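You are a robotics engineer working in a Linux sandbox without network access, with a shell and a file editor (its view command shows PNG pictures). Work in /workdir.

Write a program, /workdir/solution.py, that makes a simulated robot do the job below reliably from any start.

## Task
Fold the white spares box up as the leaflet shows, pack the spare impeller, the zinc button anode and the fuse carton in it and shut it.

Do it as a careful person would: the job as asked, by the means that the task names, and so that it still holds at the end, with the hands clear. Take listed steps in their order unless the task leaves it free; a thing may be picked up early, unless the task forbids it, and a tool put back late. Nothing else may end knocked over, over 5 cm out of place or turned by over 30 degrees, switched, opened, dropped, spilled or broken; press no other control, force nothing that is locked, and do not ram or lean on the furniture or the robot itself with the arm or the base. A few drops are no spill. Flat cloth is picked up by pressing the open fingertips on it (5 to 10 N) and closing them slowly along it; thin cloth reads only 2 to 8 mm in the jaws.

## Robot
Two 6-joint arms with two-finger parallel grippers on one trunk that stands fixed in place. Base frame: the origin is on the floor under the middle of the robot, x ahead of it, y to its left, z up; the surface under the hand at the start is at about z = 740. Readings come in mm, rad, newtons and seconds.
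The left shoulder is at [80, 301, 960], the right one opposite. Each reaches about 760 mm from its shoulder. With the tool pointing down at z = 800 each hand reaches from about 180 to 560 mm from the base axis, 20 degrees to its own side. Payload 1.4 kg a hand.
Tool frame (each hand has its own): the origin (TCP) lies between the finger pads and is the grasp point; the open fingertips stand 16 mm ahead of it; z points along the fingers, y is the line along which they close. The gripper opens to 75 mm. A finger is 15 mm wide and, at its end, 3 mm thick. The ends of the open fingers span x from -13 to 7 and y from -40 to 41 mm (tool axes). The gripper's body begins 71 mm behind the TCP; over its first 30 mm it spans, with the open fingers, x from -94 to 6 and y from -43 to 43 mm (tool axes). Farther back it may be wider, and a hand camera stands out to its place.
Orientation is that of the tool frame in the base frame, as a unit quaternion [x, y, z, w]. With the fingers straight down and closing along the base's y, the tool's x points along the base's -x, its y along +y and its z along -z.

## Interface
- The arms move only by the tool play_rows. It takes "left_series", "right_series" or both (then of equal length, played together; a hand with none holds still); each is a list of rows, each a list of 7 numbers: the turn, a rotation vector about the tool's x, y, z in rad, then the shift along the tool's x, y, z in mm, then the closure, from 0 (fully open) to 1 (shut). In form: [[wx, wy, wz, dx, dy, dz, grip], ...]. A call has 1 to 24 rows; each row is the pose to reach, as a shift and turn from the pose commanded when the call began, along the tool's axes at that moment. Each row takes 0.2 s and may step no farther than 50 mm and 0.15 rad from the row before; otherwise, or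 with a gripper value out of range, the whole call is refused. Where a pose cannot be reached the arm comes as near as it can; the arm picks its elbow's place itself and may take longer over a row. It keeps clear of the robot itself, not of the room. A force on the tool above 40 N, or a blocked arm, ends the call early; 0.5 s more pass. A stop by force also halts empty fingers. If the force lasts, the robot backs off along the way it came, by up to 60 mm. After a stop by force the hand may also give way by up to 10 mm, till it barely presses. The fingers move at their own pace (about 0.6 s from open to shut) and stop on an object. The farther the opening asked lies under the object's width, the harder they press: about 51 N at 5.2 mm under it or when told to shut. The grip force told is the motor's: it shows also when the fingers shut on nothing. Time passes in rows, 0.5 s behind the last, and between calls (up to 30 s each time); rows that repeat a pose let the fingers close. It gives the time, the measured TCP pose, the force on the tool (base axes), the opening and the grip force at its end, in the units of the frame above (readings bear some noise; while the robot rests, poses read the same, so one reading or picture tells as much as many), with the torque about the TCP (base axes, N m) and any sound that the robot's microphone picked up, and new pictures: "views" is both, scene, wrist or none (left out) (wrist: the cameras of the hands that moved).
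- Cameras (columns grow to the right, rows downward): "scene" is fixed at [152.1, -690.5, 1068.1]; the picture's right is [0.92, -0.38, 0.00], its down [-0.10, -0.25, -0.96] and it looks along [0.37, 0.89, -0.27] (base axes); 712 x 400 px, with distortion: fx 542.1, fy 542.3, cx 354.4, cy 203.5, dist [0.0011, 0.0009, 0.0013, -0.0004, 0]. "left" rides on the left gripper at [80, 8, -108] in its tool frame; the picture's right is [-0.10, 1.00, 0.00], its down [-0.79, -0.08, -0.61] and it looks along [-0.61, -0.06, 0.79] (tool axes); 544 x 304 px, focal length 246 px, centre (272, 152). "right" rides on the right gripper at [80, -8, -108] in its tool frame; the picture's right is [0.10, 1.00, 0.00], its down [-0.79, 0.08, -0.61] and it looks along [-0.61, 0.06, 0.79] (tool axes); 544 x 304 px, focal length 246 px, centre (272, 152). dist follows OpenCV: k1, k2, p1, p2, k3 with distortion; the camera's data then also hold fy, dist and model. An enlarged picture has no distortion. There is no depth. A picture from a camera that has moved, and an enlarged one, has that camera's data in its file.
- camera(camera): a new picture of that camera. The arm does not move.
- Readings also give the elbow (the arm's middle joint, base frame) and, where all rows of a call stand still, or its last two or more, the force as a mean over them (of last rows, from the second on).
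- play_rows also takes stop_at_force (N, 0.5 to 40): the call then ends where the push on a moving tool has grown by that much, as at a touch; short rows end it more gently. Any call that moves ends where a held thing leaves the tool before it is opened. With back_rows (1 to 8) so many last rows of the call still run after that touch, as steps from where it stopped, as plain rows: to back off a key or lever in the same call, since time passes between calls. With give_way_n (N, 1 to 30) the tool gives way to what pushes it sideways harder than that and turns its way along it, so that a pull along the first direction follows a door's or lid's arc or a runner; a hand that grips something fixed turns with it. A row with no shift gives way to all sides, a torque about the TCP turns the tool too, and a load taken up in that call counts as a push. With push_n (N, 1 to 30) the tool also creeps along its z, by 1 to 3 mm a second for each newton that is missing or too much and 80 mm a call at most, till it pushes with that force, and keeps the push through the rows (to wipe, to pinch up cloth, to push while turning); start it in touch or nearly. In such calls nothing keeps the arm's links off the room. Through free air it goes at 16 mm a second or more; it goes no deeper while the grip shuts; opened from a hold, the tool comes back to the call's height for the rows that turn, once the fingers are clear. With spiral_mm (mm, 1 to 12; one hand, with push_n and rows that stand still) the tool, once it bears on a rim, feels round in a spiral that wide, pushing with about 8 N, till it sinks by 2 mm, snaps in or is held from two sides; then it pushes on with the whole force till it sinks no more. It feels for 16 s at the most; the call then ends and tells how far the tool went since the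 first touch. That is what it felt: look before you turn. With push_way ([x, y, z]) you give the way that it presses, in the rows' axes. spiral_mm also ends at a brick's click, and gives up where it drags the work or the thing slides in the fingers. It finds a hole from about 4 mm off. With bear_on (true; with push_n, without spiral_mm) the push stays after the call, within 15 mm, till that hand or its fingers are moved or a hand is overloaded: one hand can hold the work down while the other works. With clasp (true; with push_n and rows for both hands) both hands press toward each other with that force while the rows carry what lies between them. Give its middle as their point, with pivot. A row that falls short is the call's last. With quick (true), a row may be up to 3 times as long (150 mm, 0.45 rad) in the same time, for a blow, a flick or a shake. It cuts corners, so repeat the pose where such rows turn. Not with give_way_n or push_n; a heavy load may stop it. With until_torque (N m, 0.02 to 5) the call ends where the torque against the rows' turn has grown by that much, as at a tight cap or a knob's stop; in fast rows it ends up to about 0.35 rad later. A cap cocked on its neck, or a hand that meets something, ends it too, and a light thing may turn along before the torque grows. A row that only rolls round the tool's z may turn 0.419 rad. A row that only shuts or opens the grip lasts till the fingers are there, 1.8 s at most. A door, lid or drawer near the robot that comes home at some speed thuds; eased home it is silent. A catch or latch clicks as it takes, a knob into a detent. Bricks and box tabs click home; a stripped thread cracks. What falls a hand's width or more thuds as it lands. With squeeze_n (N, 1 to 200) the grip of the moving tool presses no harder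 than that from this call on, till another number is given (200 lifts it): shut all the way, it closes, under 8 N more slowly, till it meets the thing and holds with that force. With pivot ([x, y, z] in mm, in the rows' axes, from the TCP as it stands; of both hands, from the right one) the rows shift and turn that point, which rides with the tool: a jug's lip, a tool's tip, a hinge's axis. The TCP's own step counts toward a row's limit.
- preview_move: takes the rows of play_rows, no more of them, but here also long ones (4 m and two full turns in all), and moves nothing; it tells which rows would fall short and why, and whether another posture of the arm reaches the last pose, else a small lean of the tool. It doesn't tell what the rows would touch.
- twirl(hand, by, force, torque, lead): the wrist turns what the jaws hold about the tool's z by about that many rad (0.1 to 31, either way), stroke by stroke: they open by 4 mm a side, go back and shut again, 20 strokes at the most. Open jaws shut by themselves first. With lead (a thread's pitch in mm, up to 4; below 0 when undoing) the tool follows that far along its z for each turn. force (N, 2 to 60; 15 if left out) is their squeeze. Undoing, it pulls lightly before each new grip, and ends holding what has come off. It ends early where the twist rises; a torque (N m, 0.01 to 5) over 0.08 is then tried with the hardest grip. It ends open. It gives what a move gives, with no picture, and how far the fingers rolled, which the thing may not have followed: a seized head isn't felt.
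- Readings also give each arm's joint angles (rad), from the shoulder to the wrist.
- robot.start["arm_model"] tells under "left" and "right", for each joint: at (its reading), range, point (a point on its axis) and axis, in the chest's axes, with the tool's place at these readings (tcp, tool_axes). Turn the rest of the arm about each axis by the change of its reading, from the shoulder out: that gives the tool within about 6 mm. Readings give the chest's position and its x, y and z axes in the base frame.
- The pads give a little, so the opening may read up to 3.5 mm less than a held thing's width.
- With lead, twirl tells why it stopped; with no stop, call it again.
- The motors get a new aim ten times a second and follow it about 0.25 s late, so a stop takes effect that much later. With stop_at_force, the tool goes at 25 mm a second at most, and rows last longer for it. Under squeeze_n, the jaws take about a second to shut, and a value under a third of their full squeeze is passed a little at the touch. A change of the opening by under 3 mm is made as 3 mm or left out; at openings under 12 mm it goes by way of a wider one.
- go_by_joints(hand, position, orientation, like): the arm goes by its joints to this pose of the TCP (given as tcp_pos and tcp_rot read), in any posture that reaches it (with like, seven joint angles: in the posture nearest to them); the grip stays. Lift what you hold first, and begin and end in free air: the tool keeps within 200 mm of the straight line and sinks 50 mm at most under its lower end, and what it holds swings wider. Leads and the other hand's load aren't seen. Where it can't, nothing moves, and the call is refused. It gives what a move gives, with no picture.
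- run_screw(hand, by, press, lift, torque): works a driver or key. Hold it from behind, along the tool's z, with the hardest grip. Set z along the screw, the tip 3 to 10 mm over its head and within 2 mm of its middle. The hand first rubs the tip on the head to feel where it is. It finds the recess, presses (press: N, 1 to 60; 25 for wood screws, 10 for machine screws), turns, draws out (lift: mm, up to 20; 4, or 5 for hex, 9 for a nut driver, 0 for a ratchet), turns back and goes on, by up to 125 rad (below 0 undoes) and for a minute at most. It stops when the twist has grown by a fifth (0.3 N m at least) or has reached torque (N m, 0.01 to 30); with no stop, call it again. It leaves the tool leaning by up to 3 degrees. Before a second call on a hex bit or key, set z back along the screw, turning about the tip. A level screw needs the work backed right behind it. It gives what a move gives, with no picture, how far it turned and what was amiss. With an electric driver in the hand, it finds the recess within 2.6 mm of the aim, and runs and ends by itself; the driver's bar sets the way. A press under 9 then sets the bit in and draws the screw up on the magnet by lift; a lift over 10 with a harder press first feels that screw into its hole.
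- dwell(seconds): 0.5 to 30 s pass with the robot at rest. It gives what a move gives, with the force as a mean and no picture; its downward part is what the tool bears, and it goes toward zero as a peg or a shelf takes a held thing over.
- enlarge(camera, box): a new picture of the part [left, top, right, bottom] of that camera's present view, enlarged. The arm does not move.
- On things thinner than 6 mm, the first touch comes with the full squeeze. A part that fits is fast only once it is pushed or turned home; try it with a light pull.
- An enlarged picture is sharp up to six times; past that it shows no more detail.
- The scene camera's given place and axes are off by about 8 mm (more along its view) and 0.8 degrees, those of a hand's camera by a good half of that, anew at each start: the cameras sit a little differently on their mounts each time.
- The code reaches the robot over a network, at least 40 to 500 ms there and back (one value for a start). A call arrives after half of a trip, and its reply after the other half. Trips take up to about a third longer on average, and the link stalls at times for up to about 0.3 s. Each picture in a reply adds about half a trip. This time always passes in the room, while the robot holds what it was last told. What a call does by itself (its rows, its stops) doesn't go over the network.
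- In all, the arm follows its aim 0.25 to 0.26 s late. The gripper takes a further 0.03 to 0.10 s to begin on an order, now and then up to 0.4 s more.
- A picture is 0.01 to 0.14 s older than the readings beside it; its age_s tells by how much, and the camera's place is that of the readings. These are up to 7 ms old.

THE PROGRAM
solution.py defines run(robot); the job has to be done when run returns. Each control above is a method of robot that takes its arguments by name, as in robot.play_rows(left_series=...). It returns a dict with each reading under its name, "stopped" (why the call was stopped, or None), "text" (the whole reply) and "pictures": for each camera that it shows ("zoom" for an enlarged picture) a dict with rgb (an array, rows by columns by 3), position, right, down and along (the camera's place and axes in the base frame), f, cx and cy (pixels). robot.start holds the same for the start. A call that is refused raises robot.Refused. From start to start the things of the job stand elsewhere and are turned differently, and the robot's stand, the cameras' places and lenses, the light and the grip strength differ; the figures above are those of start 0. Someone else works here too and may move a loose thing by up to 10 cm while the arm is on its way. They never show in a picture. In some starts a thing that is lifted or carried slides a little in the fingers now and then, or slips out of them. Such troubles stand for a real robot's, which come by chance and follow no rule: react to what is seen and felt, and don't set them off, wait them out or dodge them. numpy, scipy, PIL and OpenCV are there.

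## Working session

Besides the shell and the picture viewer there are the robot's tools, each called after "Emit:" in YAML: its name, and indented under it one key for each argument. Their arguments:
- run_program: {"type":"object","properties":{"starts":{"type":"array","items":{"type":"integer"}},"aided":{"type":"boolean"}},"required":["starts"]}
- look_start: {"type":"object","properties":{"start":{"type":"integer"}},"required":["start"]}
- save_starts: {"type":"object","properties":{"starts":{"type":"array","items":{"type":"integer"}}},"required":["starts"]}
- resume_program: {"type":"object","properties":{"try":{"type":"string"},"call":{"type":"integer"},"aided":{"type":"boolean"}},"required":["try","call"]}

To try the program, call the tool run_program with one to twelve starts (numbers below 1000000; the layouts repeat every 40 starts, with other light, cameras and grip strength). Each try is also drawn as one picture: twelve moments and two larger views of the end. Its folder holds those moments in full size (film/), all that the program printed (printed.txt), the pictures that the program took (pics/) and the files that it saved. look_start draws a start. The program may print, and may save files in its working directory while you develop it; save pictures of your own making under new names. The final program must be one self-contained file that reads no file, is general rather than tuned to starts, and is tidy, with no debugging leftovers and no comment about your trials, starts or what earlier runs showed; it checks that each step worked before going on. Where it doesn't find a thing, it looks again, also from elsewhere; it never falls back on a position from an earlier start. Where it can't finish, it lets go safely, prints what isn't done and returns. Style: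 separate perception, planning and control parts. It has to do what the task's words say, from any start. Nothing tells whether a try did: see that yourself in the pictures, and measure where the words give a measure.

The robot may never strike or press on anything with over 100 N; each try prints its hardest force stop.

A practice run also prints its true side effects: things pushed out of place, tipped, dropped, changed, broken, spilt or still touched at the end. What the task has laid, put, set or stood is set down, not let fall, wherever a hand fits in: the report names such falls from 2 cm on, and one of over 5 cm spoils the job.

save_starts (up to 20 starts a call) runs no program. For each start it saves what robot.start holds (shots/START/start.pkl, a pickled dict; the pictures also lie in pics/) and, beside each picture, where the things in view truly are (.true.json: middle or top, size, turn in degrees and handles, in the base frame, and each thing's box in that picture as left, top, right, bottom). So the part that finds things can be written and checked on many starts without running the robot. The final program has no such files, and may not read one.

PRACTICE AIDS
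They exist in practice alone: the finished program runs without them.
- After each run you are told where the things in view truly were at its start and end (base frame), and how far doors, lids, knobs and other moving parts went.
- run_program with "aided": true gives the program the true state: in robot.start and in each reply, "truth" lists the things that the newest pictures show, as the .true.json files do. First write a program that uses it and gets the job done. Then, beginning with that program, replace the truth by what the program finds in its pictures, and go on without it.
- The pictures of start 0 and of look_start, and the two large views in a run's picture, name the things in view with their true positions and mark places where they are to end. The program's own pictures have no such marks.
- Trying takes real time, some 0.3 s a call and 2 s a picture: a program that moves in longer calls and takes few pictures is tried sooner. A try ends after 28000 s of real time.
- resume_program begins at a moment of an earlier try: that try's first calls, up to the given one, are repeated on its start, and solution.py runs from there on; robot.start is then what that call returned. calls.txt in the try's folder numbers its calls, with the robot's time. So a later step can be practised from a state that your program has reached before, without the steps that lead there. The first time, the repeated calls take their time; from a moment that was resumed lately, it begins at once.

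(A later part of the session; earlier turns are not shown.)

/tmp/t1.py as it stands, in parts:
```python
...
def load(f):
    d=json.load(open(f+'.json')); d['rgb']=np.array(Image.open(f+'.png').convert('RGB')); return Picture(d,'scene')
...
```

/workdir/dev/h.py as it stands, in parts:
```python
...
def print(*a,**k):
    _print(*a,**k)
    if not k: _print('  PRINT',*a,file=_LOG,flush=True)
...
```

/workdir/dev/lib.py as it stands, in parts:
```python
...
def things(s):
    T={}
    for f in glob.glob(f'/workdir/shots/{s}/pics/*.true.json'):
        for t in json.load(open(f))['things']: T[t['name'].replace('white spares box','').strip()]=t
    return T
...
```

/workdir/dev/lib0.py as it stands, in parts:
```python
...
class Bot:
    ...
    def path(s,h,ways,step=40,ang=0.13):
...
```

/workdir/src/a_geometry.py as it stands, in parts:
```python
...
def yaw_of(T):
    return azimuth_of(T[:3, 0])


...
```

```bash
cd /workdir; cat src/c_box.py; cat dev/h.py
```

```text
# =============================================================================
# Model of the box
# =============================================================================

# The box frame has its origin on the table under the middle of the floor; y points to the lid.
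CARD = 3.0
HALF_X, HALF_Y, WALL = 96.5, 76.5, 53.0
EAR_HINGE, EAR = 73.2, 59.5
WING_HINGE, WING = 92.1, 44.6
LID, FLAP, WALL_TOP, INNER = 143.1, 44.0, 6.7, 51.7


def symmetric(half):
    return half + [(-x, y) for x, y in half[::-1]]


def mirrored(outline, sx, sy=1):
    outline = [(sx * x, sy * y) for x, y in outline]
    return outline if sx * sy > 0 else outline[::-1]


def make_panels():
    """name: (parent, point of the crease, its axis, outline anticlockwise), all in the flat blank."""
    panels = {
        "floor": (None, None, None, symmetric([(96.5, -76.5), (96.5, 76.5)])),
        "front": ("floor", (0, -76.5), -X, symmetric([(97.8, -129.5), (97.8, -84), (96.5, -76.5)])),
        "top": ("front", (0, -129.5), -X, symmetric([(93.2, -136.2), (93.5, -129.5)])),
        "inner": ("top", (0, -136.2), -X, symmetric([(36, -188), (37.5, -191), (68.5, -191), (70, -188),
                                                    (90.5, -188), (93.2, -136.2)])),
        "back": ("floor", (0, 76.5), X, symmetric([(96.5, 76.5), (96.5, 129.6)])),
        "lid": ("back", (0, 129.6), X, symmetric([(92.3, 129.6), (92.3, 272.7)])),
        "flap": ("lid", (0, 272.7), X, symmetric([(87.2, 272.7), (75.2, 316.7)])),
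    }
    side = [(96.5, -73.2), (149.3, -73.2), (149.3, 73.2), (96.5, 73.2)]
    ear = [(100, 73.2), (147.5, 73.2), (147.5, 113.2), (137.5, 133), (100, 133)]
    wing = [(92.1, 136), (99, 137.3), (110, 144), (119, 153), (128, 167), (136.7, 185), (136.7, 248), (92.1, 265.6)]
    for s, sign in ((1, "+"), (-1, "-")):
        panels["side" + sign] = ("floor", (s * HALF_X, 0), -s * Y, mirrored(side, s))
        panels["front ear" + sign] = ("side" + sign, (0, -EAR_HINGE), -X, mirrored(ear, s, -1))
        panels["back ear" + sign] = ("side" + sign, (0, EAR_HINGE), X, mirrored(ear, s))
        panels["wing" + sign] = ("lid", (s * WING_HINGE, 0), -s * Y, mirrored(wing, s))
    return panels


PANELS = make_panels()
CREASES = list(PANELS)[1:]


def panel_poses(place, angles):
    """For each panel, the motion that takes it from the flat blank to where it is."""
    poses = {"floor": place}
    for name, (parent, point, axis, _) in PANELS.items():
        if parent:
            poses[name] = poses[parent] @ about((*point, CARD / 2), turn(axis, angles.get(name, 0.0)))
    return poses


def box_hulls(place, angles):
    return [carry(P, [(*corner, z) for corner in PANELS[name][3] for z in (0, CARD)])
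            for name, P in panel_poses(place, angles).items()]


def hull_planes(outline):
    hull = cv2.convexHull(np.array(outline, np.float32))[:, 0].astype(float)
    along = np.roll(hull, -1, 0) - hull
    normal = np.column_stack([along[:, 1], -along[:, 0]]) / np.linalg.norm(along, axis=1)[:, None]
    return normal, (hull * normal).sum(1)


PANEL_PLANES = {name: hull_planes(panel[3]) for name, panel in PANELS.items()}


def beside(name, points):
    """How far points of the flat blank lie outside a panel."""
    normal, offset = PANEL_PLANES[name]
    return (points[..., :2] @ normal.T - offset).max(-1)


def panel_distance(name, place, points):
    p = (points - place[:3, 3]) @ place[:3, :3]
    out, over = beside(name, p), np.abs(p[:, 2] - CARD / 2) - CARD / 2
    return np.hypot(np.maximum(out, 0), np.maximum(over, 0)) + np.minimum(np.maximum(out, over), 0)


def edge_samples(outline, step):
    """Points along an outline, and the outward normals there."""
    points, normals = [], []
    for a, b in zip(np.array(outline, float), np.roll(np.array(outline, float), -1, 0)):
        length = np.linalg.norm(b - a)
        if length > 10:
            d = (b - a) / length
            for t in np.linspace(3, length - 3, max(2, int((length - 6) / step) + 1)):
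                points.append([*(a + t * d), 0])
                normals.append([d[1], -d[0], 0])
    return np.array(points), np.array(normals)


def on_blank(points, margin=0.0):
    return np.any([beside(name, points) < margin for name in PANELS], 0)


def make_blank_rim():
    points, normals = map(np.vstack, zip(*(edge_samples(panel[3], 4.0) for panel in PANELS.values())))
    free = ~on_blank(points + 4.5 * normals) & ~on_blank(points + 8 * normals)
    return points[free] + CARD * Z, normals[free]


def make_edges():
    """Short pieces of the panels' edge faces, and the two slots: (panel, four corners, normal, whether it is cut)."""
    pieces = [(0, [(s * x, y, CARD) for x, y in ((36.5, -72), (69.5, -72), (69.5, -67.7), (36.5, -67.7))], Z, True) for s in (1, -1)]
    for k, panel in enumerate(PANELS.values()):
        outline = np.array([(*corner, 0) for corner in panel[3]])
        for a, b in zip(outline, np.roll(outline, -1, 0)):
            stops, normal = np.linspace(a, b, 2 + int(np.linalg.norm(b - a) / 13)), np.cross(unit(b - a), Z)
            pieces += [(k, [p, q, q + CARD * Z, p + CARD * Z], normal, not on_blank((p + q) / 2 + normal)) for p, q in zip(stops, stops[1:])]
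    return Edges(*map(np.array, zip(*pieces)))


Edges = collections.namedtuple("Edges", "panel corners normal cut")
BLANK_RIM, EDGES = make_blank_rim(), make_edges()


# =============================================================================
# Models of the other things
# =============================================================================

LEAFLET_SIZE, LEAFLET_LEAN = (420.0, 297.0), 30.0


def leaflet_distance(stand, points):
    """Distance from the wedge that the leaflet and its prop fill."""
    x, y, z = carry(inverse(stand), points).T
    width, length = LEAFLET_SIZE
    return np.max([z * sind(LEAFLET_LEAN) - x * cosd(LEAFLET_LEAN), np.abs(y) - width / 2 - 10,
                   z - length * cosd(LEAFLET_LEAN)], 0)


def leaflet_hull(stand):
    width, length = LEAFLET_SIZE
    sheet = box_surface((-8, -width / 2 - 10, 0), (0, width / 2 + 10, length + 10), 30) @ turn(Y, LEAFLET_LEAN).T
    return carry(stand, np.vstack([sheet, sheet * (1.2, 1, 0)]))


class Table:
    """The table's top: a rectangle with these limits along axes that are turned by yaw."""

    DEPTH = 640.0

    def __init__(self, yaw, near, right, left):
        self.place, self.low, self.high = on_table(0, 0, yaw), np.array([near, right]), np.array([near + self.DEPTH, left])
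        self.hull = carry(self.place, box_surface((*self.low, -1), (*self.high, 0), 40))

    def inset(self, points):
        return -box_distance(carry(inverse(self.place), points)[..., :2], self.low, self.high)


def drum(foot, top, height):
    return np.array([(r * cosd(a), r * sind(a), z) for r, z in ((foot, 0), (top, height)) for a in range(0, 360, 15)])


# hull: standing on the origin; width: what the jaws read on it; slot: its place (u, v) in the box.
Spare = collections.namedtuple("Spare", "hull colour radius width squeeze slot")
SPARES = {"impeller": Spare(drum(24, 24, 22), "dark", 26, 49, 20, (-38, 27)),
          "anode": Spare(drum(23, 19, 20) + 2 * Z, "grey", 24, 47, 40, (38, 27)),
          "carton": Spare(box_surface((-37.5, -22.5, 0), (37.5, 22.5, 20), 80), "yellow", 44, 45, 14, (0, -31))}


# ---------------- development harness ----------------
import pickle, os, sys, time, types, traceback, gzip
np.set_printoptions(precision=1, suppress=True, linewidth=220)
TRIES = 2; RESUME = None; UNTIL = None; TRUST = False
_LOG = open('log.txt', 'w')
def log(*a): print(*a, file=_LOG, flush=True)
_m = types.ModuleType('sol'); sys.modules['sol'] = _m
def _export():
    for k, v in list(globals().items()):
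        if isinstance(v, type) and not v.__module__.startswith(('scipy', 'numpy')): v.__module__ = 'sol'; setattr(_m, k, v)
CENTRES={'':('floor',(0,0)),'right back ear':('back ear+',(123,102.6)),'left back ear':('back ear-',(-123,102.6)),'right lid wing':('wing+',(112.3,204.6)),'left lid wing':('wing-',(-112.3,204.6)),'back wall':('back',(0,103.2)),'right side':('side+',(123.1,0)),'left side':('side-',(-123.1,0)),'lid':('lid',(0,201.3)),'inner wall':('inner',(0,-162.5)),'wall top':('top',(0,-133.1)),'front wall':('front',(0,-103.2)),'lid flap':('flap',(0,294.7)),'right front ear':('front ear+',(123,-102.5)),'left front ear':('front ear-',(-123,-102.5))}
ITEMS={'spare impeller':'impeller','zinc button anode':'anode','fuse carton':'carton'}
def short(k): return k.replace(' ear','E').replace('front','f').replace('back','b').replace('side','s').replace('wing','w').replace('inner','in')
class Truth:
    def __init__(s): s.B=None; s.ang=dict.fromkeys(CREASES,0.0); s.W=np.eye(4); s.items={}; s.fresh=set(); s.tilt=0
    def update(s,L):
        T={t['name'].replace('white spares box','').strip():t for t in L}
        for k,n in ITEMS.items():
            if k in T: s.items[n]=(T[k]['centre'],T[k].get('yaw',0),T[k].get('tilt',0))
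        if '' in T:
            s.tilt=T[''].get('tilt',0)
            s.B=on_table(*T['']['centre'][:2],T['']['yaw'])
        fresh={CENTRES[k][0] for k,t in T.items() if 'now' in t and k in CENTRES}
        for k,t in T.items():
            if 'now' in t and k in CENTRES: s.ang[CENTRES[k][0]]=t['now']
        s.fresh|=fresh
        seen=[(CENTRES[k],t['centre']) for k,t in T.items() if k in CENTRES]
        if len(seen)>2 and s.B is not None:
            free=[n for n in('back','lid','side+','side-','front','top') if n not in fresh]
            x0=np.r_[s.B[:2,3],yaw_of(s.B),[s.ang[n] for n in free]]
            def f(x):
                P=panel_poses(on_table(*x[:3]),{**s.ang,**dict(zip(free,x[3:]))})
                return np.r_[np.concatenate([carry(P[n],[*c,1.5])-q for (n,c),q in seen]),0.05*(x-x0)]
            s.B=on_table(*least_squares(f,x0).x[:3])
class Counted:
    def __init__(s,robot,calls=0): s.inner=robot; s.calls=calls; s.start=robot.start; s.Refused=robot.Refused; s.truth=Truth()
    def __getattr__(s,n):
        f=getattr(s.inner,n)
        def g(**k):
            s.calls+=1; r=f(**k)
            if n=='camera' and r.get('truth'): s.truth.update(r['truth'])
            for l in r.get('text','').split('\n'):
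                if l and not re.match(r' *(clock|left_|right_|chest|left joints|right joints|stops so far)',l) and n not in('camera','enlarge'): log('   TEXT',s.calls,l.replace('hand out of reach, approached as far as the arm can','OOR').replace('the arm would meet','meets').replace('(the readings are from after the stop); the commanded pose is now the measured one','')[:170])
            return r
        return g
def pl(T): return f"({T[0,3]:.0f},{T[1,3]:.0f},{yaw_of(T):.1f})"
def angs(a,keys=None): return ' '.join(f"{short(k)}={v:.0f}" for k,v in a.items() if (abs(v)>2.5 if keys is None else k in keys))
def wrap_method(cls,name):
    def deco(f):
        old=getattr(cls,name); setattr(cls,name,lambda self,*a,**k:f(old,self,*a,**k)); return f
    return deco
LOOKS=[]
_locate_box=locate_box
def locate_box(pictures,place,angles,before,loose):
    st=_locate_box(pictures,place,angles,before,loose); LOOKS.append((list(pictures),place,dict(angles),dict(before),st)); return st
@wrap_method(Job,'set_down')
def _sd(old,j,T,place):
    if LOOKS and len(LOOKS[-1][0])==1: f=LOOKS[-1][4]; log('  glance',j.arms.robot.calls,f"mis {f.misfit():.2f}",np.array(gap(f.shape.place,j.place)))
    old(j,T,place)
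def slim(p):
    q=copy.copy(p); q.classes=None; return q
@wrap_method(Worker,'look')
def _look(old,j,hands,subject=(),doubt=1.0):
    r=j.arms.robot; t=r.truth; t.fresh=set(); LOOKS.clear(); t0=time.process_time()
    try: old(j,hands,subject,doubt)
    finally:
        if LOOKS:
            pics,place,angles,bef,fit=LOOKS[-1]; st=fit.shape; s=f"  look {r.calls} {hands[0][0]}{len(pics)} {pl(st.place)} mis {fit.misfit():.2f} d{Doubt(st,subject,j.loose(),pics).left().max():.1f} {angs(st.angles,subject)} [{time.process_time()-t0:.0f}s]"
            if t.B is not None:
                D=inverse(t.W@t.B)@st.place; s+=f" err({D[0,3]:.1f},{D[1,3]:.1f},{yaw_of(D):.1f}) "+' '.join(f"{short(k)}:{st.angles[k]:.0f}/{t.ang[k]:.0f}" for k in CREASES if k in t.fresh and(abs(st.angles[k]-t.ang[k])>3.5 or k in subject))+(f' tilt{t.tilt}' if t.tilt else '')
            log(s)
            with gzip.open(f'look{r.calls:04d}.pkl.gz','wb',compresslevel=1) as f: pickle.dump(dict(pics=[slim(p) for p in pics],pal=j.palettes,place=place,angles=angles,before=bef,state=(st.place,st.angles),B=None if t.B is None else t.W@t.B,ang=dict(t.ang),fresh=set(t.fresh)),f)
    if TRUST and t.B is not None: j.set_place(t.W@t.B); j.angles.update({k:t.ang[k] for k in t.fresh})
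@wrap_method(Worker,'travel')
def _travel(old,j,hand,q,grip=None):
    old(j,hand,q,grip)
    if j.tight<-1: log('   tight route',hand,round(j.tight),j.arms.robot.calls)
@wrap_method(Worker,'see_spares')
def _see(old,j,p):
    f=old(j,p); t=j.arms.robot.truth
    with gzip.open(f'spare{j.arms.robot.calls:04d}.pkl.gz','wb',compresslevel=1) as g: pickle.dump(dict(pic=slim(p),pal=j.palettes,place=j.place,angles=dict(j.angles),packed=set(j.packed),found=f,spares=dict(j.spares),true={n:(carry(t.W,v[0]),v[1],v[2]) for n,v in t.items.items()}),g)
    log('  spares',j.arms.robot.calls,p.camera[0],*[f"{n}{pl(j.spares[n])}"+(f" err{(j.spares[n][:3,3]-carry(t.W,t.items[n][0]))[:2]}" if n in t.items else '') for n in f]); return f
@wrap_method(Worker,'perform')
def _perform(old,j,script):
    c=j.arms.robot.calls
    try: old(j,script)
    finally: log('  script',getattr(script,'name',''),f"{c}-{j.arms.robot.calls}",f"w{j.arms.width(script.hand):.1f}")
_sinit=Script.__init__
def _named(self,*a,**k): _sinit(self,*a,**k); self.name=sys._getframe(1).f_code.co_name
Script.__init__=_named
_print=print
def print(*a,**k):
    _print(*a,**k)
    if not k: _print('  PRINT',*a,file=_LOG,flush=True)
@wrap_method(Arms,'ease')
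def _ease(old,a,h):
    f=np.array(a.reply[h+'_wrist_force']); old(a,h); log('   hold reads',f,'->',np.array(a.reply[h+'_wrist_force']),'push',a.push[h])
@wrap_method(Job,'grasp')
def _grasp(old,j,name,plan):
    tr=old(j,name,plan); log('  grasp',name,j.arms.robot.calls,tr and (tr.hand,pl(tr.take),round(np.degrees(np.arccos(-tr.take[2,2]))),'->',pl(tr.put),round(j.arms.width(tr.hand),1))); return tr
@wrap_method(Job,'calibrate')
def _cal(old,j,hand,count):
    c=j.arms.robot.calls; p=old(j,hand,count); t=j.arms.robot.truth
    if t.B is not None: t.W=j.place@inverse(t.B)
    log('  calibrate',hand,f"{c}-{j.arms.robot.calls}",pl(j.place),'true',t.B is not None and pl(t.B),'misfit',round(j.calibration.solve(1),2),'tips',j.calibration.fingertips.get(hand) is not None); return p
SENT=[]; PEEK=[]; SPLIT=[0]
def peek(a,tag=''):
    r=a.robot; t=r.truth; t.fresh=set()
    for c in PEEK[0]: r.camera(camera=c)
    log('    peek',r.calls,tag,pl(t.W@t.B),' '.join(f"{short(k)}={t.ang[k]:.1f}" for k in PEEK[1] if k in t.fresh),f'tilt{t.tilt}' if t.tilt else '',*[f"{h[0]}:d{(a.at(h)-a.goal(h))[:3,3].round().astype(int)} r{np.degrees(spin_of((inverse(a.goal(h))@a.at(h))[:3,:3])).round().astype(int)} f{a.felt(h).round().astype(int)} w{a.width(h):.1f} g{a.reply[h+'_gripper_force']:.0f}" for h in PEEK[2]])
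@wrap_method(Arms,'move')
def _move(old,a,ways,*x,**k):
    if PEEK and SPLIT[0] and len(ways)==1:
        (h,w),=ways.items()
        for i in range(0,len(w),SPLIT[0]): old(a,{h:w[i:i+SPLIT[0]]},*x,**k); peek(a)
        return
    old(a,ways,*x,**k)
    if PEEK: peek(a)
@wrap_method(Arms,'send')
def _send(old,a,orders,o):
    try: return old(a,orders,o)
    finally: SENT.append((a.robot.calls,{h:(a.at(h),a.goal(h),a.felt(h),a.width(h),a.push[h],np.array(a.reply[h+'_wrist_force'])) for h in HANDS},list(orders)))
def checkpoint(j,k):
    r=j.arms.robot; reply=j.arms.reply; j.arms.robot=None; j.arms.reply={k:v for k,v in reply.items() if k not in('pictures','truth')}
    try:
        with gzip.open(f'stage{k:02d}.pkl.gz','wb',compresslevel=1) as f: pickle.dump((j,r.calls,r.truth),f)
    finally: j.arms.robot=r; j.arms.reply=reply
def run(robot):
    _export(); first=0
    if RESUME:
        opts=[(f,pickle.load(gzip.open(f))) for f in ['/workdir/runs/%s/stage%02d.pkl.gz'%x for x in RESUME]]
        name,(job,calls,truth)=min(opts,key=lambda o:abs(o[1][0].arms.reply['clock']-robot.start['clock'])+100*np.abs(np.array(o[1][0].arms.reply['left_joint angles'])-robot.start['left_joint angles']).sum())
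        log('resumed',name); job.__dict__.setdefault('packed',set())
        pass; job.arms.robot=Counted(robot,calls); job.arms.robot.truth=truth; job.arms.reply=robot.start; job.__dict__.setdefault('locked',()); job.arms.__dict__.setdefault('carried',None); first=int(name.split('stage')[1][:2])+1
        keep=job.angles; job.angles=dict.fromkeys(CREASES,0.0); job.sites=plan_sites(job,job.models); job.angles=keep
        log('  sites',' | '.join(f"{n} {pl(s.place)}={s.score:.0f}" for n,s in job.sites.items()))
    else: job=Job(Arms(Counted(robot)))
    r=job.arms.robot; what='start'
    try:
        for k,(what,action) in enumerate(job.stages()):
            if k<first: continue
            if UNTIL is not None and k>UNTIL: break
            log(f"STAGE {k} {what} call {r.calls} clock {job.arms.reply['clock']:.0f} {time.strftime('%H:%M:%S')}"); job.persist(action,TRIES)
            if k==0: log('  leaflet',pl(job.leaflet),'table',yaw_of(job.table.place),job.table.low,job.table.high,' | '.join(f"{n} {pl(s.place)}={s.score:.0f}" for n,s in job.sites.items()))
            checkpoint(job,k); log('  saved',k,r.calls)
        else: print('ALL DONE',r.calls); log('ALL DONE',angs(job.angles),'TRUE',angs(r.truth.ang))
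        if UNTIL is None: job.withdraw()
    except Exception as e:
        print('FAILED',what,r.calls,repr(e)[:200]); log('FAILED',what,traceback.format_exc()[-900:])
    pickle.dump(SENT,open('sent.pkl','wb'))
```

```bash
cd /workdir; cat dev/lib.py; cat dev/ed.py; cat dev/mock2.py; cat src/b_arm.py | sed -n 1,170p
```

```text
import sys,pickle,json,glob,os,numpy as np,cv2
_G={'__name__':'sol'}; exec(compile(''.join(open(f).read() for f in sorted(glob.glob('/workdir/src/[a-z]_*.py'))),'src','exec'),_G); globals().update({k:v for k,v in _G.items() if not k.startswith('__')})
np.set_printoptions(precision=2,suppress=True,linewidth=200)
def start(s): return pickle.load(open(f'/workdir/shots/{s}/start.pkl','rb'))
def things(s):
    T={}
    for f in glob.glob(f'/workdir/shots/{s}/pics/*.true.json'):
        for t in json.load(open(f))['things']: T[t['name'].replace('white spares box','').strip()]=t
    return T
def loadpic(f):
    c=json.load(open(f.replace('.png','.json'))); c['rgb']=cv2.imread(f)[:,:,::-1]; return Picture(c,os.path.basename(f)[4:-4])
import types as _t,gzip
_m=_t.ModuleType('sol'); _m.__dict__.update(_G); sys.modules['sol']=_m
class Truth: pass
_m.Truth=Truth
for _k,_v in list(_G.items()):
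    if isinstance(_v,type) and not _v.__module__.startswith(('scipy','numpy')): _v.__module__='sol'
def stage(run,k): return pickle.load(gzip.open(f'/workdir/runs/{run}/stage{k:02d}.pkl.gz'))
def rec(f): return pickle.load(gzip.open(f))
class F:
    def __init__(s,p): s.p='/workdir/'+p; s.s=open(s.p).read()
    def rep(s,a,b):
        assert s.s.count(a)>=1,('missing',a); assert s.s.count(a)==1,('many',a); s.s=s.s.replace(a,b); return s
    def all(s,a,b):
        assert s.s.count(a)>=1,('missing',a); s.s=s.s.replace(a,b); return s
    def cut(s,a,b,new):
        i=s.s.index(a); j=len(s.s) if b is None else s.s.index(b,i+1); s.s=s.s[:i]+new+s.s[j:]; return s
    def save(s): open(s.p,'w').write(s.s)
"""kinematic dry run with true perception: python3 dev/mock2.py LAYOUT..."""
import sys,pickle,os,json,time,numpy as np
os.makedirs('/tmp/mock',exist_ok=True); os.chdir('/tmp/mock'); sys.path.insert(0,'/workdir/dev')
from lib import *
from lib import _G
L=pickle.load(open('/workdir/layouts.pkl','rb'))
REAL=pickle.load(open('/workdir/real.pkl','rb')) if os.path.exists('/workdir/real.pkl') else {}
class Refused(Exception): pass
class M:
    Refused=Refused
    def __init__(m,st): m.start=st; m.r=dict(st); m.aim={h:forward(h,joints_read(h,st)) for h in HANDS}; m.calls=0; m.w=None
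    def put(m,h,T):
        q,room=solve_arm(h,T); sg=SIDE[h]; m.aim[h]=T
        m.r[h+'_joint angles']=[-sg*q[0],q[1],0,q[2],q[3],np.pi/2+sg*q[4],-sg*q[5]]; return room,q
    def play_rows(m,**k):
        m.r=dict(m.r,stopped=None,text=''); m.calls+=1
        for h in HANDS:
            rows=k.get(h+'_series')
            if rows:
                A=m.aim[h]; prev=A; assert len(rows)<=24
                for r in rows:
                    T=A@pose(spin(r[:3]),r[3:6]); d,a=gap(prev,T); prev=T
                    assert d<50 and a<8.59
                    m.put(h,T)
                m.r[h+'_grip_width']=75*(1-rows[-1][6])
        return m.r
    def dwell(m,seconds): return m.r
FULL=os.environ.get('FULL'); NOTE={}; CUR=['']
def note(k,v):
    k=CUR[0]+':'+k
    if v<NOTE.get(k,1e9): NOTE[k]=round(v)
_play=Arms.play
def play(a,series,**o):
    j=J[0]
    for h,rows in series.items():
        g=opposite(h)
        for i,(q,push,grip) in enumerate(rows):
            if i%3 and i<len(rows)-1: continue
            oth=a.model[g].tool(series[g][min(i,len(series[g])-1)][0]) if g in series else a.goal(g)
            c=j.clearances(h,a.model[h].tool(q),75*(1-grip),{},(oth,a.width(g))); c.pop('table'); c.pop('spares',0)
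            c['joint']=np.degrees(min((q-JOINT_LOW).min(),(JOINT_HIGH-q).min()))
            for k,v in c.items():
                if v<(-8 if k=='arm' else -2): note(k,v)
    _play(a,series,**o)
Arms.play=play; Arms.settle=lambda *a,**k:None
J=[None]
class MJ(Job):
    def survey(j):
        d=L[j.s]; j.arms.play({h:[(PARK[h],NO_PUSH,OPEN)] for h in HANDS}); j.set_place(d['B'])
        if j.s in REAL: j.leaflet,j.table,j.spares=REAL[j.s][0],Table(*REAL[j.s][1]),dict(REAL[j.s][2])
        else:
            j.leaflet=d['L']; j.table=Table(*d['o']); T=things(j.s)
            for k,n in {'spare impeller':'impeller','zinc button anode':'anode','fuse carton':'carton'}.items(): j.spares[n]=on_table(*T[k]['centre'][:2],T[k].get('yaw',0))
        j.bench=Bench(j.place); j.bench.votes['all']+=5; j.bench.votes['table']+=5
        j.sites=plan_sites(j,j.models)
    def calibrate(j,*a): pass
    def look(j,hands,subject=(),doubt=1):
        h=hands[0]; j.otherwise={}
        if opposite(h) not in j.busy: j.park(opposite(h))
        q=j.box_view(j.models[h],j.arms.hands(),subject,[]) if FULL else j.plain_view(j.models[h],j.place[:3,3],320,j.arms.hands()[opposite(h)])
        if q is None: note('noview',0)
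        else: j.travel(h,q)
        j.seen=True
    def photograph(j,c): return None
    def see_spares(j,p): return list(j.spares)
    def check_grip(j,*a): pass
    def box_picture(j,h): return None
    def travel(j,h,q,grip=None):
        Job.travel(j,h,q,grip)
        if j.tight<-3: note('route',j.tight)
    def perform(j,s):
        s.strokes=[k._replace(reads=None) for k in s.strokes]; Job.perform(j,s); j.arms.clicks+=1
    def set_aside(j,name,taken):
        a=j.spares[name]; Job.set_aside(j,name,taken); j.moves.append(f"{name[0]}{a[:2,3].round().astype(int)}>{j.spares[name][:2,3].round().astype(int)}".replace(' ',','))
_G['locate_box']=lambda *a:type('F',(),{'misfit':lambda s:9})()
for s in map(int,sys.argv[1:]):
    if L[s]['L'] is None and s not in REAL: print(s,'no leaflet'); continue
    r=M(start(s)); j=MJ(Arms(r)); j.s=s; j.moves=[]; J[0]=j; NOTE.clear(); t=time.time(); res='ok'
    try:
        for k,(what,act) in enumerate(j.stages()): CUR[0]=str(k); j.persist(act)
    except Trouble as e: res=f'TROUBLE {what}: {e}'
    except KeyError as e: res='nodata'
    print(s,res,f"{time.time()-t:.0f}s c{r.calls}",' '.join(f"{n[0]}{x.place[0,3]:.0f},{x.place[1,3]:.0f}={x.score:.0f}" for n,x in j.sites.items() if n=='tray' or x.score<8),*j.moves,NOTE,flush=True)
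# =============================================================================
# Model of an arm
# =============================================================================

# Joints as used here: azimuth, shoulder, elbow, wrist pitch, wrist yaw, roll.
JOINT_LOW = np.array([-2.58, -1.535, 0.035, -1.535, -1.535, -2.059])
JOINT_HIGH = np.array([2.58, 2.059, 3.054, 1.535, 1.535, 2.059])
UPPER_ARM, FOREARM, FOREARM_BEND = 264.0, 252.24, 0.2402
WRIST, HAND_LENGTH, HAND_OFFSET = 74.0, 166.3, 44.0
OPENING = 75.0
TIP = np.array([0.0, 0.0, 16.0])
STIFFNESS = np.array([80.0, 80.0, 80.0, 10.0, 10.0, 10.0]) * 1000.0  # N mm / rad


def arm_base(hand):
    return np.array([60.0, 300.0 * SIDE[hand], 960.0])


def joints_read(hand, reply):
    q, s = reply[hand + "_joint angles"], SIDE[hand]
    return np.array([-s * q[0], q[1], q[3], q[4], s * (q[5] - np.pi / 2), -s * q[6]])


def arm_chain(hand, q):
    """Shoulder, elbow, wrist pitch and wrist yaw points, and the tool's pose."""
    out = np.array([np.cos(q[0]), np.sin(q[0]), 0.0])
    left = np.array([-out[1], out[0], 0.0])
    fore, pitch = q[1] + q[2] - FOREARM_BEND, q[1] + q[2] + q[3] - np.pi / 2
    shoulder = arm_base(hand) + 20.0 * out
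    elbow = shoulder + UPPER_ARM * (np.sin(q[1]) * out + np.cos(q[1]) * Z)
    wrist = elbow + FOREARM * (np.sin(fore) * out + np.cos(fore) * Z)
    ahead = np.cos(pitch) * out - np.sin(pitch) * Z
    under = -np.sin(pitch) * out - np.cos(pitch) * Z
    z = np.cos(q[4]) * ahead + np.sin(q[4]) * left
    beside = np.sin(q[4]) * ahead - np.cos(q[4]) * left
    x = np.cos(q[5]) * under - np.sin(q[5]) * beside
    y = -np.sin(q[5]) * under - np.cos(q[5]) * beside
    knuckle = wrist + WRIST * ahead
    tool = pose(np.column_stack([x, y, z]), knuckle + HAND_LENGTH * z + HAND_OFFSET * x)
    return np.array([shoulder, elbow, wrist, knuckle]), tool


def forward(hand, q):
    return arm_chain(hand, q)[1]


def tip_jacobian(hand, q):
    """How far the fingertip moves for each joint's turn (mm / rad)."""
    tip = carry(forward(hand, q), TIP)
    return np.column_stack([(carry(forward(hand, q + 1e-5 * e), TIP) - tip) / 1e-5 for e in np.eye(6)])


def solve_arm(hand, T):
    """Joint angles for a tool pose, and the room left to the nearest limit (rad)."""
    x, z = T[:3, 0], T[:3, 2]
    w = T[:3, 3] - HAND_LENGTH * z - HAND_OFFSET * x - arm_base(hand)
    azimuth = np.arctan2(w[1], w[0])
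    out = np.array([np.cos(azimuth), np.sin(azimuth), 0.0])
    left = np.array([-out[1], out[0], 0.0])
    yaw = np.arcsin(np.clip(z @ left, -1, 1))
    pitch = np.arctan2(-z[2], z @ out)
    r, h = np.hypot(w[0], w[1]) - 20.0 - WRIST * np.cos(pitch), w[2] + WRIST * np.sin(pitch)
    span = np.hypot(r, h)
    bend = np.arccos(np.clip((span**2 - UPPER_ARM**2 - FOREARM**2) / (2 * UPPER_ARM * FOREARM), -1, 1))
    shoulder = np.arctan2(r, h) - np.arctan2(FOREARM * np.sin(bend), UPPER_ARM + FOREARM * np.cos(bend))
    elbow = bend + FOREARM_BEND
    under = -np.sin(pitch) * out - np.cos(pitch) * Z
    beside = np.sin(yaw) * (np.cos(pitch) * out - np.sin(pitch) * Z) - np.cos(yaw) * left
    q = np.array([azimuth, shoulder, elbow, pitch - shoulder - elbow + np.pi / 2, yaw, np.arctan2(-x @ beside, x @ under)])
    room = min((q - JOINT_LOW).min(), (JOINT_HIGH - q).min(), (UPPER_ARM + FOREARM - span) / 100.0)
    return q, float(room)


class ArmModel:
    """Where the tool and its camera truly are, given what the motors read."""

    # Joint zeros, base shift and turn, camera shift and turn, sag of three joints.
    SPREAD = np.r_[np.radians([0.3, 0.5, 0.5, 2.5, 2.5, 2.5]), 8, 4, 2.5, np.radians([0.4, 0.4, 0.5]),
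                   [5.0] * 3, np.radians([0.4] * 3), np.radians([0.5] * 3)]

    def __init__(self, hand, start):
        self.hand = hand
        self.usual = np.zeros(len(self.SPREAD))
        self.usual[[1, 2, 9, 10, 18, 19, 20]] = np.radians([0.15, 0.35, 0.45 * SIDE[hand], -0.45, 0.3, 0.15, 0.95])
        self.x = self.usual.copy()
        self.lens = Picture(start["pictures"][hand], hand)
        self.mount = inverse(forward(hand, joints_read(hand, start))) @ self.lens.pose

    def offsets(self, q, x):
        fore = np.sin(q[1] + q[2] - FOREARM_BEND)
        hand = np.sin(q[1] + q[2] + q[3]) * np.cos(q[4])
        return x[:6] + np.r_[0, x[18:21] * [np.sin(q[1]) + 0.7 * fore + 0.3 * hand - 1.3, fore + 0.4 * hand - 1, hand], 0, 0]

    def base(self, x):
        foot = arm_base(self.hand)
        return shifted(about(foot, spin(x[9:12])), x[6:9])

    def tool(self, q, x=None):
        x = self.x if x is None else x
        return self.base(x) @ forward(self.hand, q + self.offsets(q, x))

    def camera_mount(self, x=None):
        x = self.x if x is None else x
        return pose(spin(x[15:18]) @ self.mount[:3, :3], self.mount[:3, 3] + x[12:15])

    def joints_for(self, T):
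        """The motor readings at which the tool truly has this pose, and their room."""
        q, room = solve_arm(self.hand, inverse(self.base(self.x)) @ T)
        span_room = room if room < min((q - JOINT_LOW).min(), (JOINT_HIGH - q).min()) else np.inf
        q = q - self.offsets(q, self.x)
        return q, float(min((q - JOINT_LOW).min(), (JOINT_HIGH - q).min(), span_room))


class Calibration:
    """Fits both arms' models, and the places where the flat blank has lain, to sightings of the blank."""

    def __init__(self, models):
        self.models, self.fingertips = models, {}
        self.sightings = {hand: [] for hand in HANDS}
        self.guesses, self.shifts = [], []

    def new_place(self, guess):
        self.guesses.append(np.array([*guess[:2, 3], yaw_of(guess)]))
        self.shifts.append(np.zeros(3))

    def place(self, index=-1, shifts=None):
        shifts = self.shifts if shifts is None else shifts
        return on_table(*(self.guesses[index] + shifts[index] * (14, 14, 1.2)))

    def add(self, hand, q, camera, information):
        """Take in a camera's pose in the frame of the blank at its latest place."""
        noise = np.linalg.inv(information) + np.diag(np.r_[[0.5] * 3, np.radians([0.15] * 3)] ** 2)
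        self.sightings[hand].append((q, camera, np.linalg.cholesky(np.linalg.inv(noise)).T, len(self.guesses) - 1))

    def misfit(self, hand, u, shifts):
        model = self.models[hand]
        x = model.usual + u * model.SPREAD
        mount, out = model.camera_mount(x), [u]
        places = [self.place(i, shifts) for i in range(len(shifts))]
        for q, camera, root, index in self.sightings[hand]:
            D = inverse(places[index] @ camera) @ model.tool(q, x) @ mount
            out.append(root @ np.r_[D[:3, 3], cv2.Rodrigues(D[:3, :3])[0].ravel()])
        if self.fingertips.get(hand):
            lens, pixels = self.fingertips[hand]
            out.append((lens.project(SEEN_TIPS, mount)[0] - pixels).ravel() / 0.4)
        return np.concatenate(out)

    def solve(self, rounds=3):
        """Refit everything; returns the remaining misfit in units of its noise."""
        n = len(ArmModel.SPREAD)
        u = np.concatenate([(m.x - m.usual) / m.SPREAD for m in map(self.models.get, HANDS)] + self.shifts)
        for _ in range(rounds):
            shared = np.arange(2 * n, len(u))
            H, g, left = np.zeros((len(u), len(u))), np.zeros(len(u)), []
            H[shared, shared], g[shared] = 1.0, u[shared]
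            for k, hand in enumerate(HANDS):
                own = np.r_[k * n + np.arange(n), shared]
                r, *moved = (self.misfit(hand, w[:n], w[n:].reshape(-1, 3))
                             for w in u[own] + np.vstack([np.zeros(len(own)), 1e-4 * np.eye(len(own))]))
                J, weight = (np.array(moved) - r).T / 1e-4, 1 / np.sqrt(1 + (r / 2.5) ** 2)
                H[np.ix_(own, own)] += J.T @ (J * weight[:, None])
                g[own] += J.T @ (weight * r)
                left += list(r[n:])
            u = u - np.linalg.solve(H, g)
        for k, model in enumerate(map(self.models.get, HANDS)):
            model.x = model.usual + u[k * n:(k + 1) * n] * model.SPREAD
        self.shifts = list(u[2 * n:].reshape(-1, 3))
        return float(np.sqrt(np.mean(np.square(left))))
```

```bash
cd /workdir; cat > /tmp/a.py <<'E'
import sys; sys.path.insert(0,'/workdir/dev')
from lib import *
L=pickle.load(open('/workdir/layouts.pkl','rb'))
for s in range(40):
    T=things(s); b=L[s]['B']
    print(s, b[:2,3].round(), round(yaw_of(b)), *[f"{k[:7]}{np.round(T[k]['centre'][:2])}" if k in T else '-' for k in ('spare impeller','zinc button anode','fuse carton')])
E
python3 /tmp/a.py; ls shots | wc -l; ls shots | tr '\n' ' '
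```

```text
0 [339. 159.] -164 spare i[280. 553.] zinc bu[557. 515.] fuse ca[ 620. -159.]
1 [437. 131.] 159 spare i[671. 283.] zinc bu[447. 436.] fuse ca[ 308. -288.]
2 [411. 135.] -180 spare i[514. 459.] zinc bu[379. 529.] fuse ca[ 383. -322.]
3 [453.  16.] 28 spare i[489. 472.] zinc bu[648. 288.] fuse ca[ 576. -324.]
4 [430.  92.] 176 spare i[457. 414.] zinc bu[607. 432.] fuse ca[ 347. -310.]
5 [418. 140.] 166 spare i[384. 403.] zinc bu[517. 379.] fuse ca[ 569. -293.]
6 [348.  54.] 141 spare i[265. 420.] zinc bu[521. 269.] fuse ca[ 259. -348.]
7 [331. 147.] 172 spare i[236. 454.] zinc bu[420. 381.] fuse ca[ 283. -278.]
8 [462. -68.] 49 spare i[495. 400.] zinc bu[499. 273.] fuse ca[ 568. -474.]
9 [391. 144.] 19 spare i[457. 510.] zinc bu[359. 543.] fuse ca[ 440. -245.]
10 [376. -18.] 158 spare i[306. 328.] zinc bu[419. 272.] fuse ca[ 377. -424.]
11 [363. 138.] 170 spare i[519. 429.] zinc bu[410. 358.] fuse ca[ 384. -401.]
12 [394.  52.] 178 spare i[368. 318.] zinc bu[454. 359.] fuse ca[ 525. -412.]
13 [478. 161.] -152 spare i[532. 413.] zinc bu[629. 386.] fuse ca[ 466. -264.]
14 [296. 214.] 172 spare i[250. 466.] zinc bu[430. 540.] fuse ca[ 349. -258.]
15 [313.   9.] -2 spare i[251. 411.] zinc bu[447. 291.] fuse ca[ 347. -368.]
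16 [413. 152.] -32 spare i[325. 523.] zinc bu[309. 388.] fuse ca[ 310. -167.]
17 [470. -36.] 10 spare i[540. 396.] zinc bu[323. 343.] fuse ca[ 426. -374.]
18 [362.  74.] -154 spare i[548. 431.] zinc bu[349. 401.] fuse ca[ 312. -291.]
19 [328. 103.] 168 spare i[658. 338.] zinc bu[344. 357.] fuse ca[ 332. -306.]
20 [339. 166.] 178 spare i[489. 546.] zinc bu[224. 421.] fuse ca[ 431. -268.]
21 [504.  66.] 32 spare i[639. 418.] zinc bu[415. 491.] fuse ca[ 616. -345.]
22 [470. -96.] -12 spare i[378. 263.] zinc bu[573. 279.] fuse ca[ 457. -420.]
23 [527.  37.] 157 spare i[525. 357.] zinc bu[721. 238.] fuse ca[ 510. -398.]
24 [506. 249.] 159 spare i[529. 576.] zinc bu[667. 449.] fuse ca[597. -87.]
25 [406. 219.] -169 spare i[317. 478.] zinc bu[456. 499.] fuse ca[ 408. -232.]
26 [457. 136.] -156 spare i[646. 432.] zinc bu[412. 430.] fuse ca[ 348. -158.]
27 [395. 159.] 172 spare i[533. 408.] zinc bu[434. 401.] fuse ca[ 305. -253.]
28 [290.  12.] -158 spare i[341. 291.] - fuse ca[ 307. -373.]
29 [ 294. -216.] -55 spare i[310.  36.] zinc bu[572. -13.] -
30 [421.  84.] -165 spare i[551. 377.] zinc bu[309. 287.] fuse ca[ 573. -365.]
31 [327. 205.] 166 spare i[289. 479.] zinc bu[372. 413.] fuse ca[ 383. -241.]
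32 [339.  78.] -146 spare i[330. 428.] zinc bu[533. 167.] fuse ca[ 398. -443.]
33 [422. 195.] 176 spare i[339. 499.] zinc bu[663. 465.] fuse ca[ 398. -371.]
34 [480. 103.] 157 spare i[503. 462.] zinc bu[541. 367.] fuse ca[ 597. -127.]
35 [354.  55.] -178 spare i[314. 360.] zinc bu[408. 293.] fuse ca[ 422. -425.]
36 [462.  -2.] 49 spare i[576. 391.] zinc bu[364. 328.] fuse ca[ 590. -257.]
37 [454. -30.] -143 spare i[611. 333.] zinc bu[618. 234.] fuse ca[ 448. -363.]
38 [479. 147.] -166 spare i[325. 467.] zinc bu[538. 502.] fuse ca[ 466. -329.]
39 [453.   8.] 154 spare i[296. 331.] zinc bu[295. 214.] fuse ca[ 413. -381.]
40
0 1 10 11 12 13 14 15 16 17 18 19 2 20 21 22 23 24 25 26 27 28 29 3 30 31 32 33 34 35 36 37 38 39 4 5 6 7 8 9 
```

```bash
cd /workdir; sed -n '/STAGE 11/,$p' runs/066_start48/log.txt | cut -c1-260 | head -40; cat dev/tr2.py
```

```text
STAGE 11 lock the inner wall call 289 clock 832 11:16:02
   TEXT 297 stopped in row 4 (right hand): the held thing left the tool; the commanded pose is now the measured one
   TEXT 299 stopped in row 2 (right hand): the held thing left the tool; the commanded pose is now the measured one
   TEXT 301 stopped in row 6 (right hand): the held thing left the tool; the commanded pose is now the measured one
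  script roll_over 289-303 w29.1
   TEXT 304 stopped in row 1 (right hand): the held thing left the tool; the commanded pose is now the measured one
   TEXT 305 stopped in row 8 (left hand): the arm was blocked (hand on something outside); the commanded pose is now the measured one
  script squeeze_wall 303-305 w29.1
  PRINT A try failed, as stopped in row 8 (left hand): the arm was blocked (hand on something outside); the commanded pose is now the measured one
  look 324 l4 (410,-42,9.3) mis 0.92 d0.9 f=46 top=65 in=18 [30s] err(-0.2,-2.2,0.2) f:46/47 top:65/54 in:18/28
  script hold_floor 324-331 w0.0
   hold reads [ 1.2 -0.2 20.6] -> [ 1.2 -0.2 20.6] push [  0.   0. -22.]
  look 333 r1 (409,-38,9.3) mis 1.28 d0.8 f=45 [4s] err(-0.7,2.6,0.0) f:45/47 top:66/54 in:18/28
  script roll_over 333-342 w29.3
  script squeeze_wall 342-343 w0.0
  PRINT A try failed, as the right jaws read 0.0 mm where they should hold card
  look 361 l4 (409,-40,9.4) mis 1.12 d1.0 f=21 top=78 in=26 [32s] err(-0.3,-0.2,0.2) f:21/21 top:78/73 in:26/30 fE-:83/87 bE-:91/87
  script hold_floor 361-365 w0.0
   hold reads [-1.   1.1 22.8] -> [-1.   1.1 22.8] push [  0.   0. -22.]
  look 367 r1 (407,-39,9.0) mis 1.15 d0.9 f=20 [4s] err(-2.7,1.2,-0.2) f:20/21 top:78/73 in:25/30 s-:89/85 bE-:91/87
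  script roll_over 367-375 w28.9
  script squeeze_wall 375-376 w0.0
  PRINT A try failed, as the right jaws read 0.0 mm where they should hold card
  PRINT FAILED lock the inner wall 376 Trouble('all tries have failed')
FAILED lock the inner wall Traceback (most recent call last):
  File "solution.py", line 2736, in run
    log(f"STAGE {k} {what} call {r.calls} clock {job.arms.reply['clock']:.0f} {time.strftime('%H:%M:%S')}"); job.persist(action,TRIES)
                                                                                                             ~~~~~~~~~~~^^^^^^^^^^^^^^
  File "solution.py", line 2379, in persist
    raise Trouble("all tries have failed")
sol.Trouble: all tries have failed

import sys; sys.path.insert(0,'/workdir/dev')
from lib import *
S=pickle.load(open(f'runs/{sys.argv[1]}/sent.pkl','rb')); a,b=map(int,sys.argv[2:4])
np.set_printoptions(precision=0,suppress=True)
for c,H,mv in S:
    if a<=c<=b:
        s=f'{c}'
        for h in (HANDS if '-b' in sys.argv else mv):
            at,goal,felt,w,push,*F=H[h]; d,an=gap(at,goal)
            s+=f" {h[0].upper() if h in mv else h[0]} {at[:3,3]} d{at[:3,3]-goal[:3,3]} w{w:.1f} push{push} felt{felt}"
        print(s.replace('.]',']').replace('. ',' '))
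```

```bash
cd /workdir; python3 dev/tr2.py 066_start48 289 306 -b | tr -s ' '; grep -h "blocked\|left the tool" runs/06[3-6]*/log.txt | sed 's/TEXT [0-9]*//; s/row [0-9]*//' | sort | uniq -c
```

```text
290 l [395 29 753] d[-4 7 -6] w0.0 push[ 0 0 -22] felt[ 0 -1 -22] R [ 445 -266 864] d[-0 2 -2] w60.0 push[0 0 0] felt[-0 -1 2]
291 l [395 29 753] d[-4 7 -6] w0.0 push[ 0 0 -22] felt[ 0 -1 -22] R [ 445 -266 865] d[-0 1 -2] w60.0 push[0 0 0] felt[ 0 -0 1]
292 l [396 29 753] d[-4 7 -6] w0.0 push[ 0 0 -22] felt[ 0 -1 -22] R [ 445 -267 866] d[-0 0 0] w60.0 push[0 0 0] felt[ 0 -0 -0]
293 l [396 29 753] d[-4 7 -6] w0.0 push[ 0 0 -22] felt[ 0 -1 -22] R [ 443 -256 844] d[-1 1 1] w60.0 push[0 0 0] felt[-0 1 -2]
294 l [396 29 753] d[-4 7 -6] w0.0 push[ 0 0 -22] felt[ 0 -1 -22] R [ 425 -141 843] d[ 0 1 -1] w59.8 push[-0 2 0] felt[-0 2 0]
295 l [396 29 753] d[-4 7 -6] w0.0 push[ 0 0 -22] felt[ 0 -1 -22] R [418 -99 812] d[ 1 -2 -4] w56.9 push[ 0 0 -6] felt[-0 -0 -5]
296 l [396 29 753] d[-4 7 -6] w0.0 push[ 0 0 -22] felt[ 0 -1 -22] R [418 -97 784] d[ 2 -0 -2] w42.8 push[ 0 0 -6] felt[-0 -0 -6]
297 l [403 21 761] d[ 4 -1 2] w0.0 push[ 0 0 -22] felt[ 0 -2 -24] R [417 -96 783] d[0 1 6] w39.3 push[ 0 0 -4] felt[ 0 0 -8]
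298 L [396 31 752] d[-4 9 -7] w0.0 push[ 0 0 -22] felt[ -1 0 -19] r [417 -96 782] d[ 0 0 -0] w39.3 push[0 0 0] felt[-0 0 -1]
299 l [403 23 760] d[3 1 1] w0.0 push[ 0 0 -22] felt[ -1 0 -21] R [418 -97 782] d[ 1 -0 11] w35.8 push[ 0 0 -2] felt[ 0 0 -8]
300 L [396 30 753] d[-4 8 -6] w0.0 push[ 0 0 -22] felt[ -1 0 -19] r [418 -97 781] d[ 0 0 -1] w35.8 push[0 0 0] felt[-0 0 -1]
301 l [404 22 761] d[4 0 2] w0.0 push[ 0 0 -22] felt[ -1 0 -21] R [ 419 -102 778] d[ 1 -0 12] w29.1 push[0 0 0] felt[ 0 1 -5]
302 L [396 30 752] d[-4 8 -7] w0.0 push[ 0 0 -22] felt[ -1 0 -19] r [ 419 -101 778] d[ 0 1 -0] w29.3 push[0 0 0] felt[-0 0 -1]
303 l [396 30 752] d[-4 8 -7] w0.0 push[ 0 0 -22] felt[ -1 0 -19] R [ 419 -101 777] d[ 2 -0 11] w29.1 push[0 0 0] felt[-0 1 -7]
304 l [403 22 760] d[4 0 1] w0.0 push[ 0 0 -22] felt[ -1 0 -20] R [ 420 -102 775] d[ 1 6 10] w29.0 push[ 0 0 -2] felt[ 1 -0 -6]
305 L [404 22 760] d[4 1 1] w0.0 push[ 0 0 -22] felt[ -1 0 -21] r [ 419 -102 775] d[-0 0 0] w29.1 push[0 0 0] felt[-0 0 -1]
306 l [402 24 759] d[-2 2 -1] w0.0 push[0 0 0] felt[ 1 -1 -1] R [ 421 -102 822] d[1 1 2] w51.1 push[0 0 0] felt[ 0 -0 1]
      1     stopped in  (left hand): the arm was blocked (hand on something outside); the commanded pose is now the measured one
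      1     stopped in  (left hand): the held thing left the tool; the commanded pose is now the measured one
      1     stopped in  (right hand): the arm was blocked (hand on something outside); the commanded pose is now the measured one
     14     stopped in  (right hand): the held thing left the tool; the commanded pose is now the measured one
      1   PRINT A try failed, as stopped in  (left hand): the arm was blocked (hand on something outside); the commanded pose is now the measured one
      1   PRINT A try failed, as stopped in  (right hand): the arm was blocked (hand on something outside); the commanded pose is now the measured one
```

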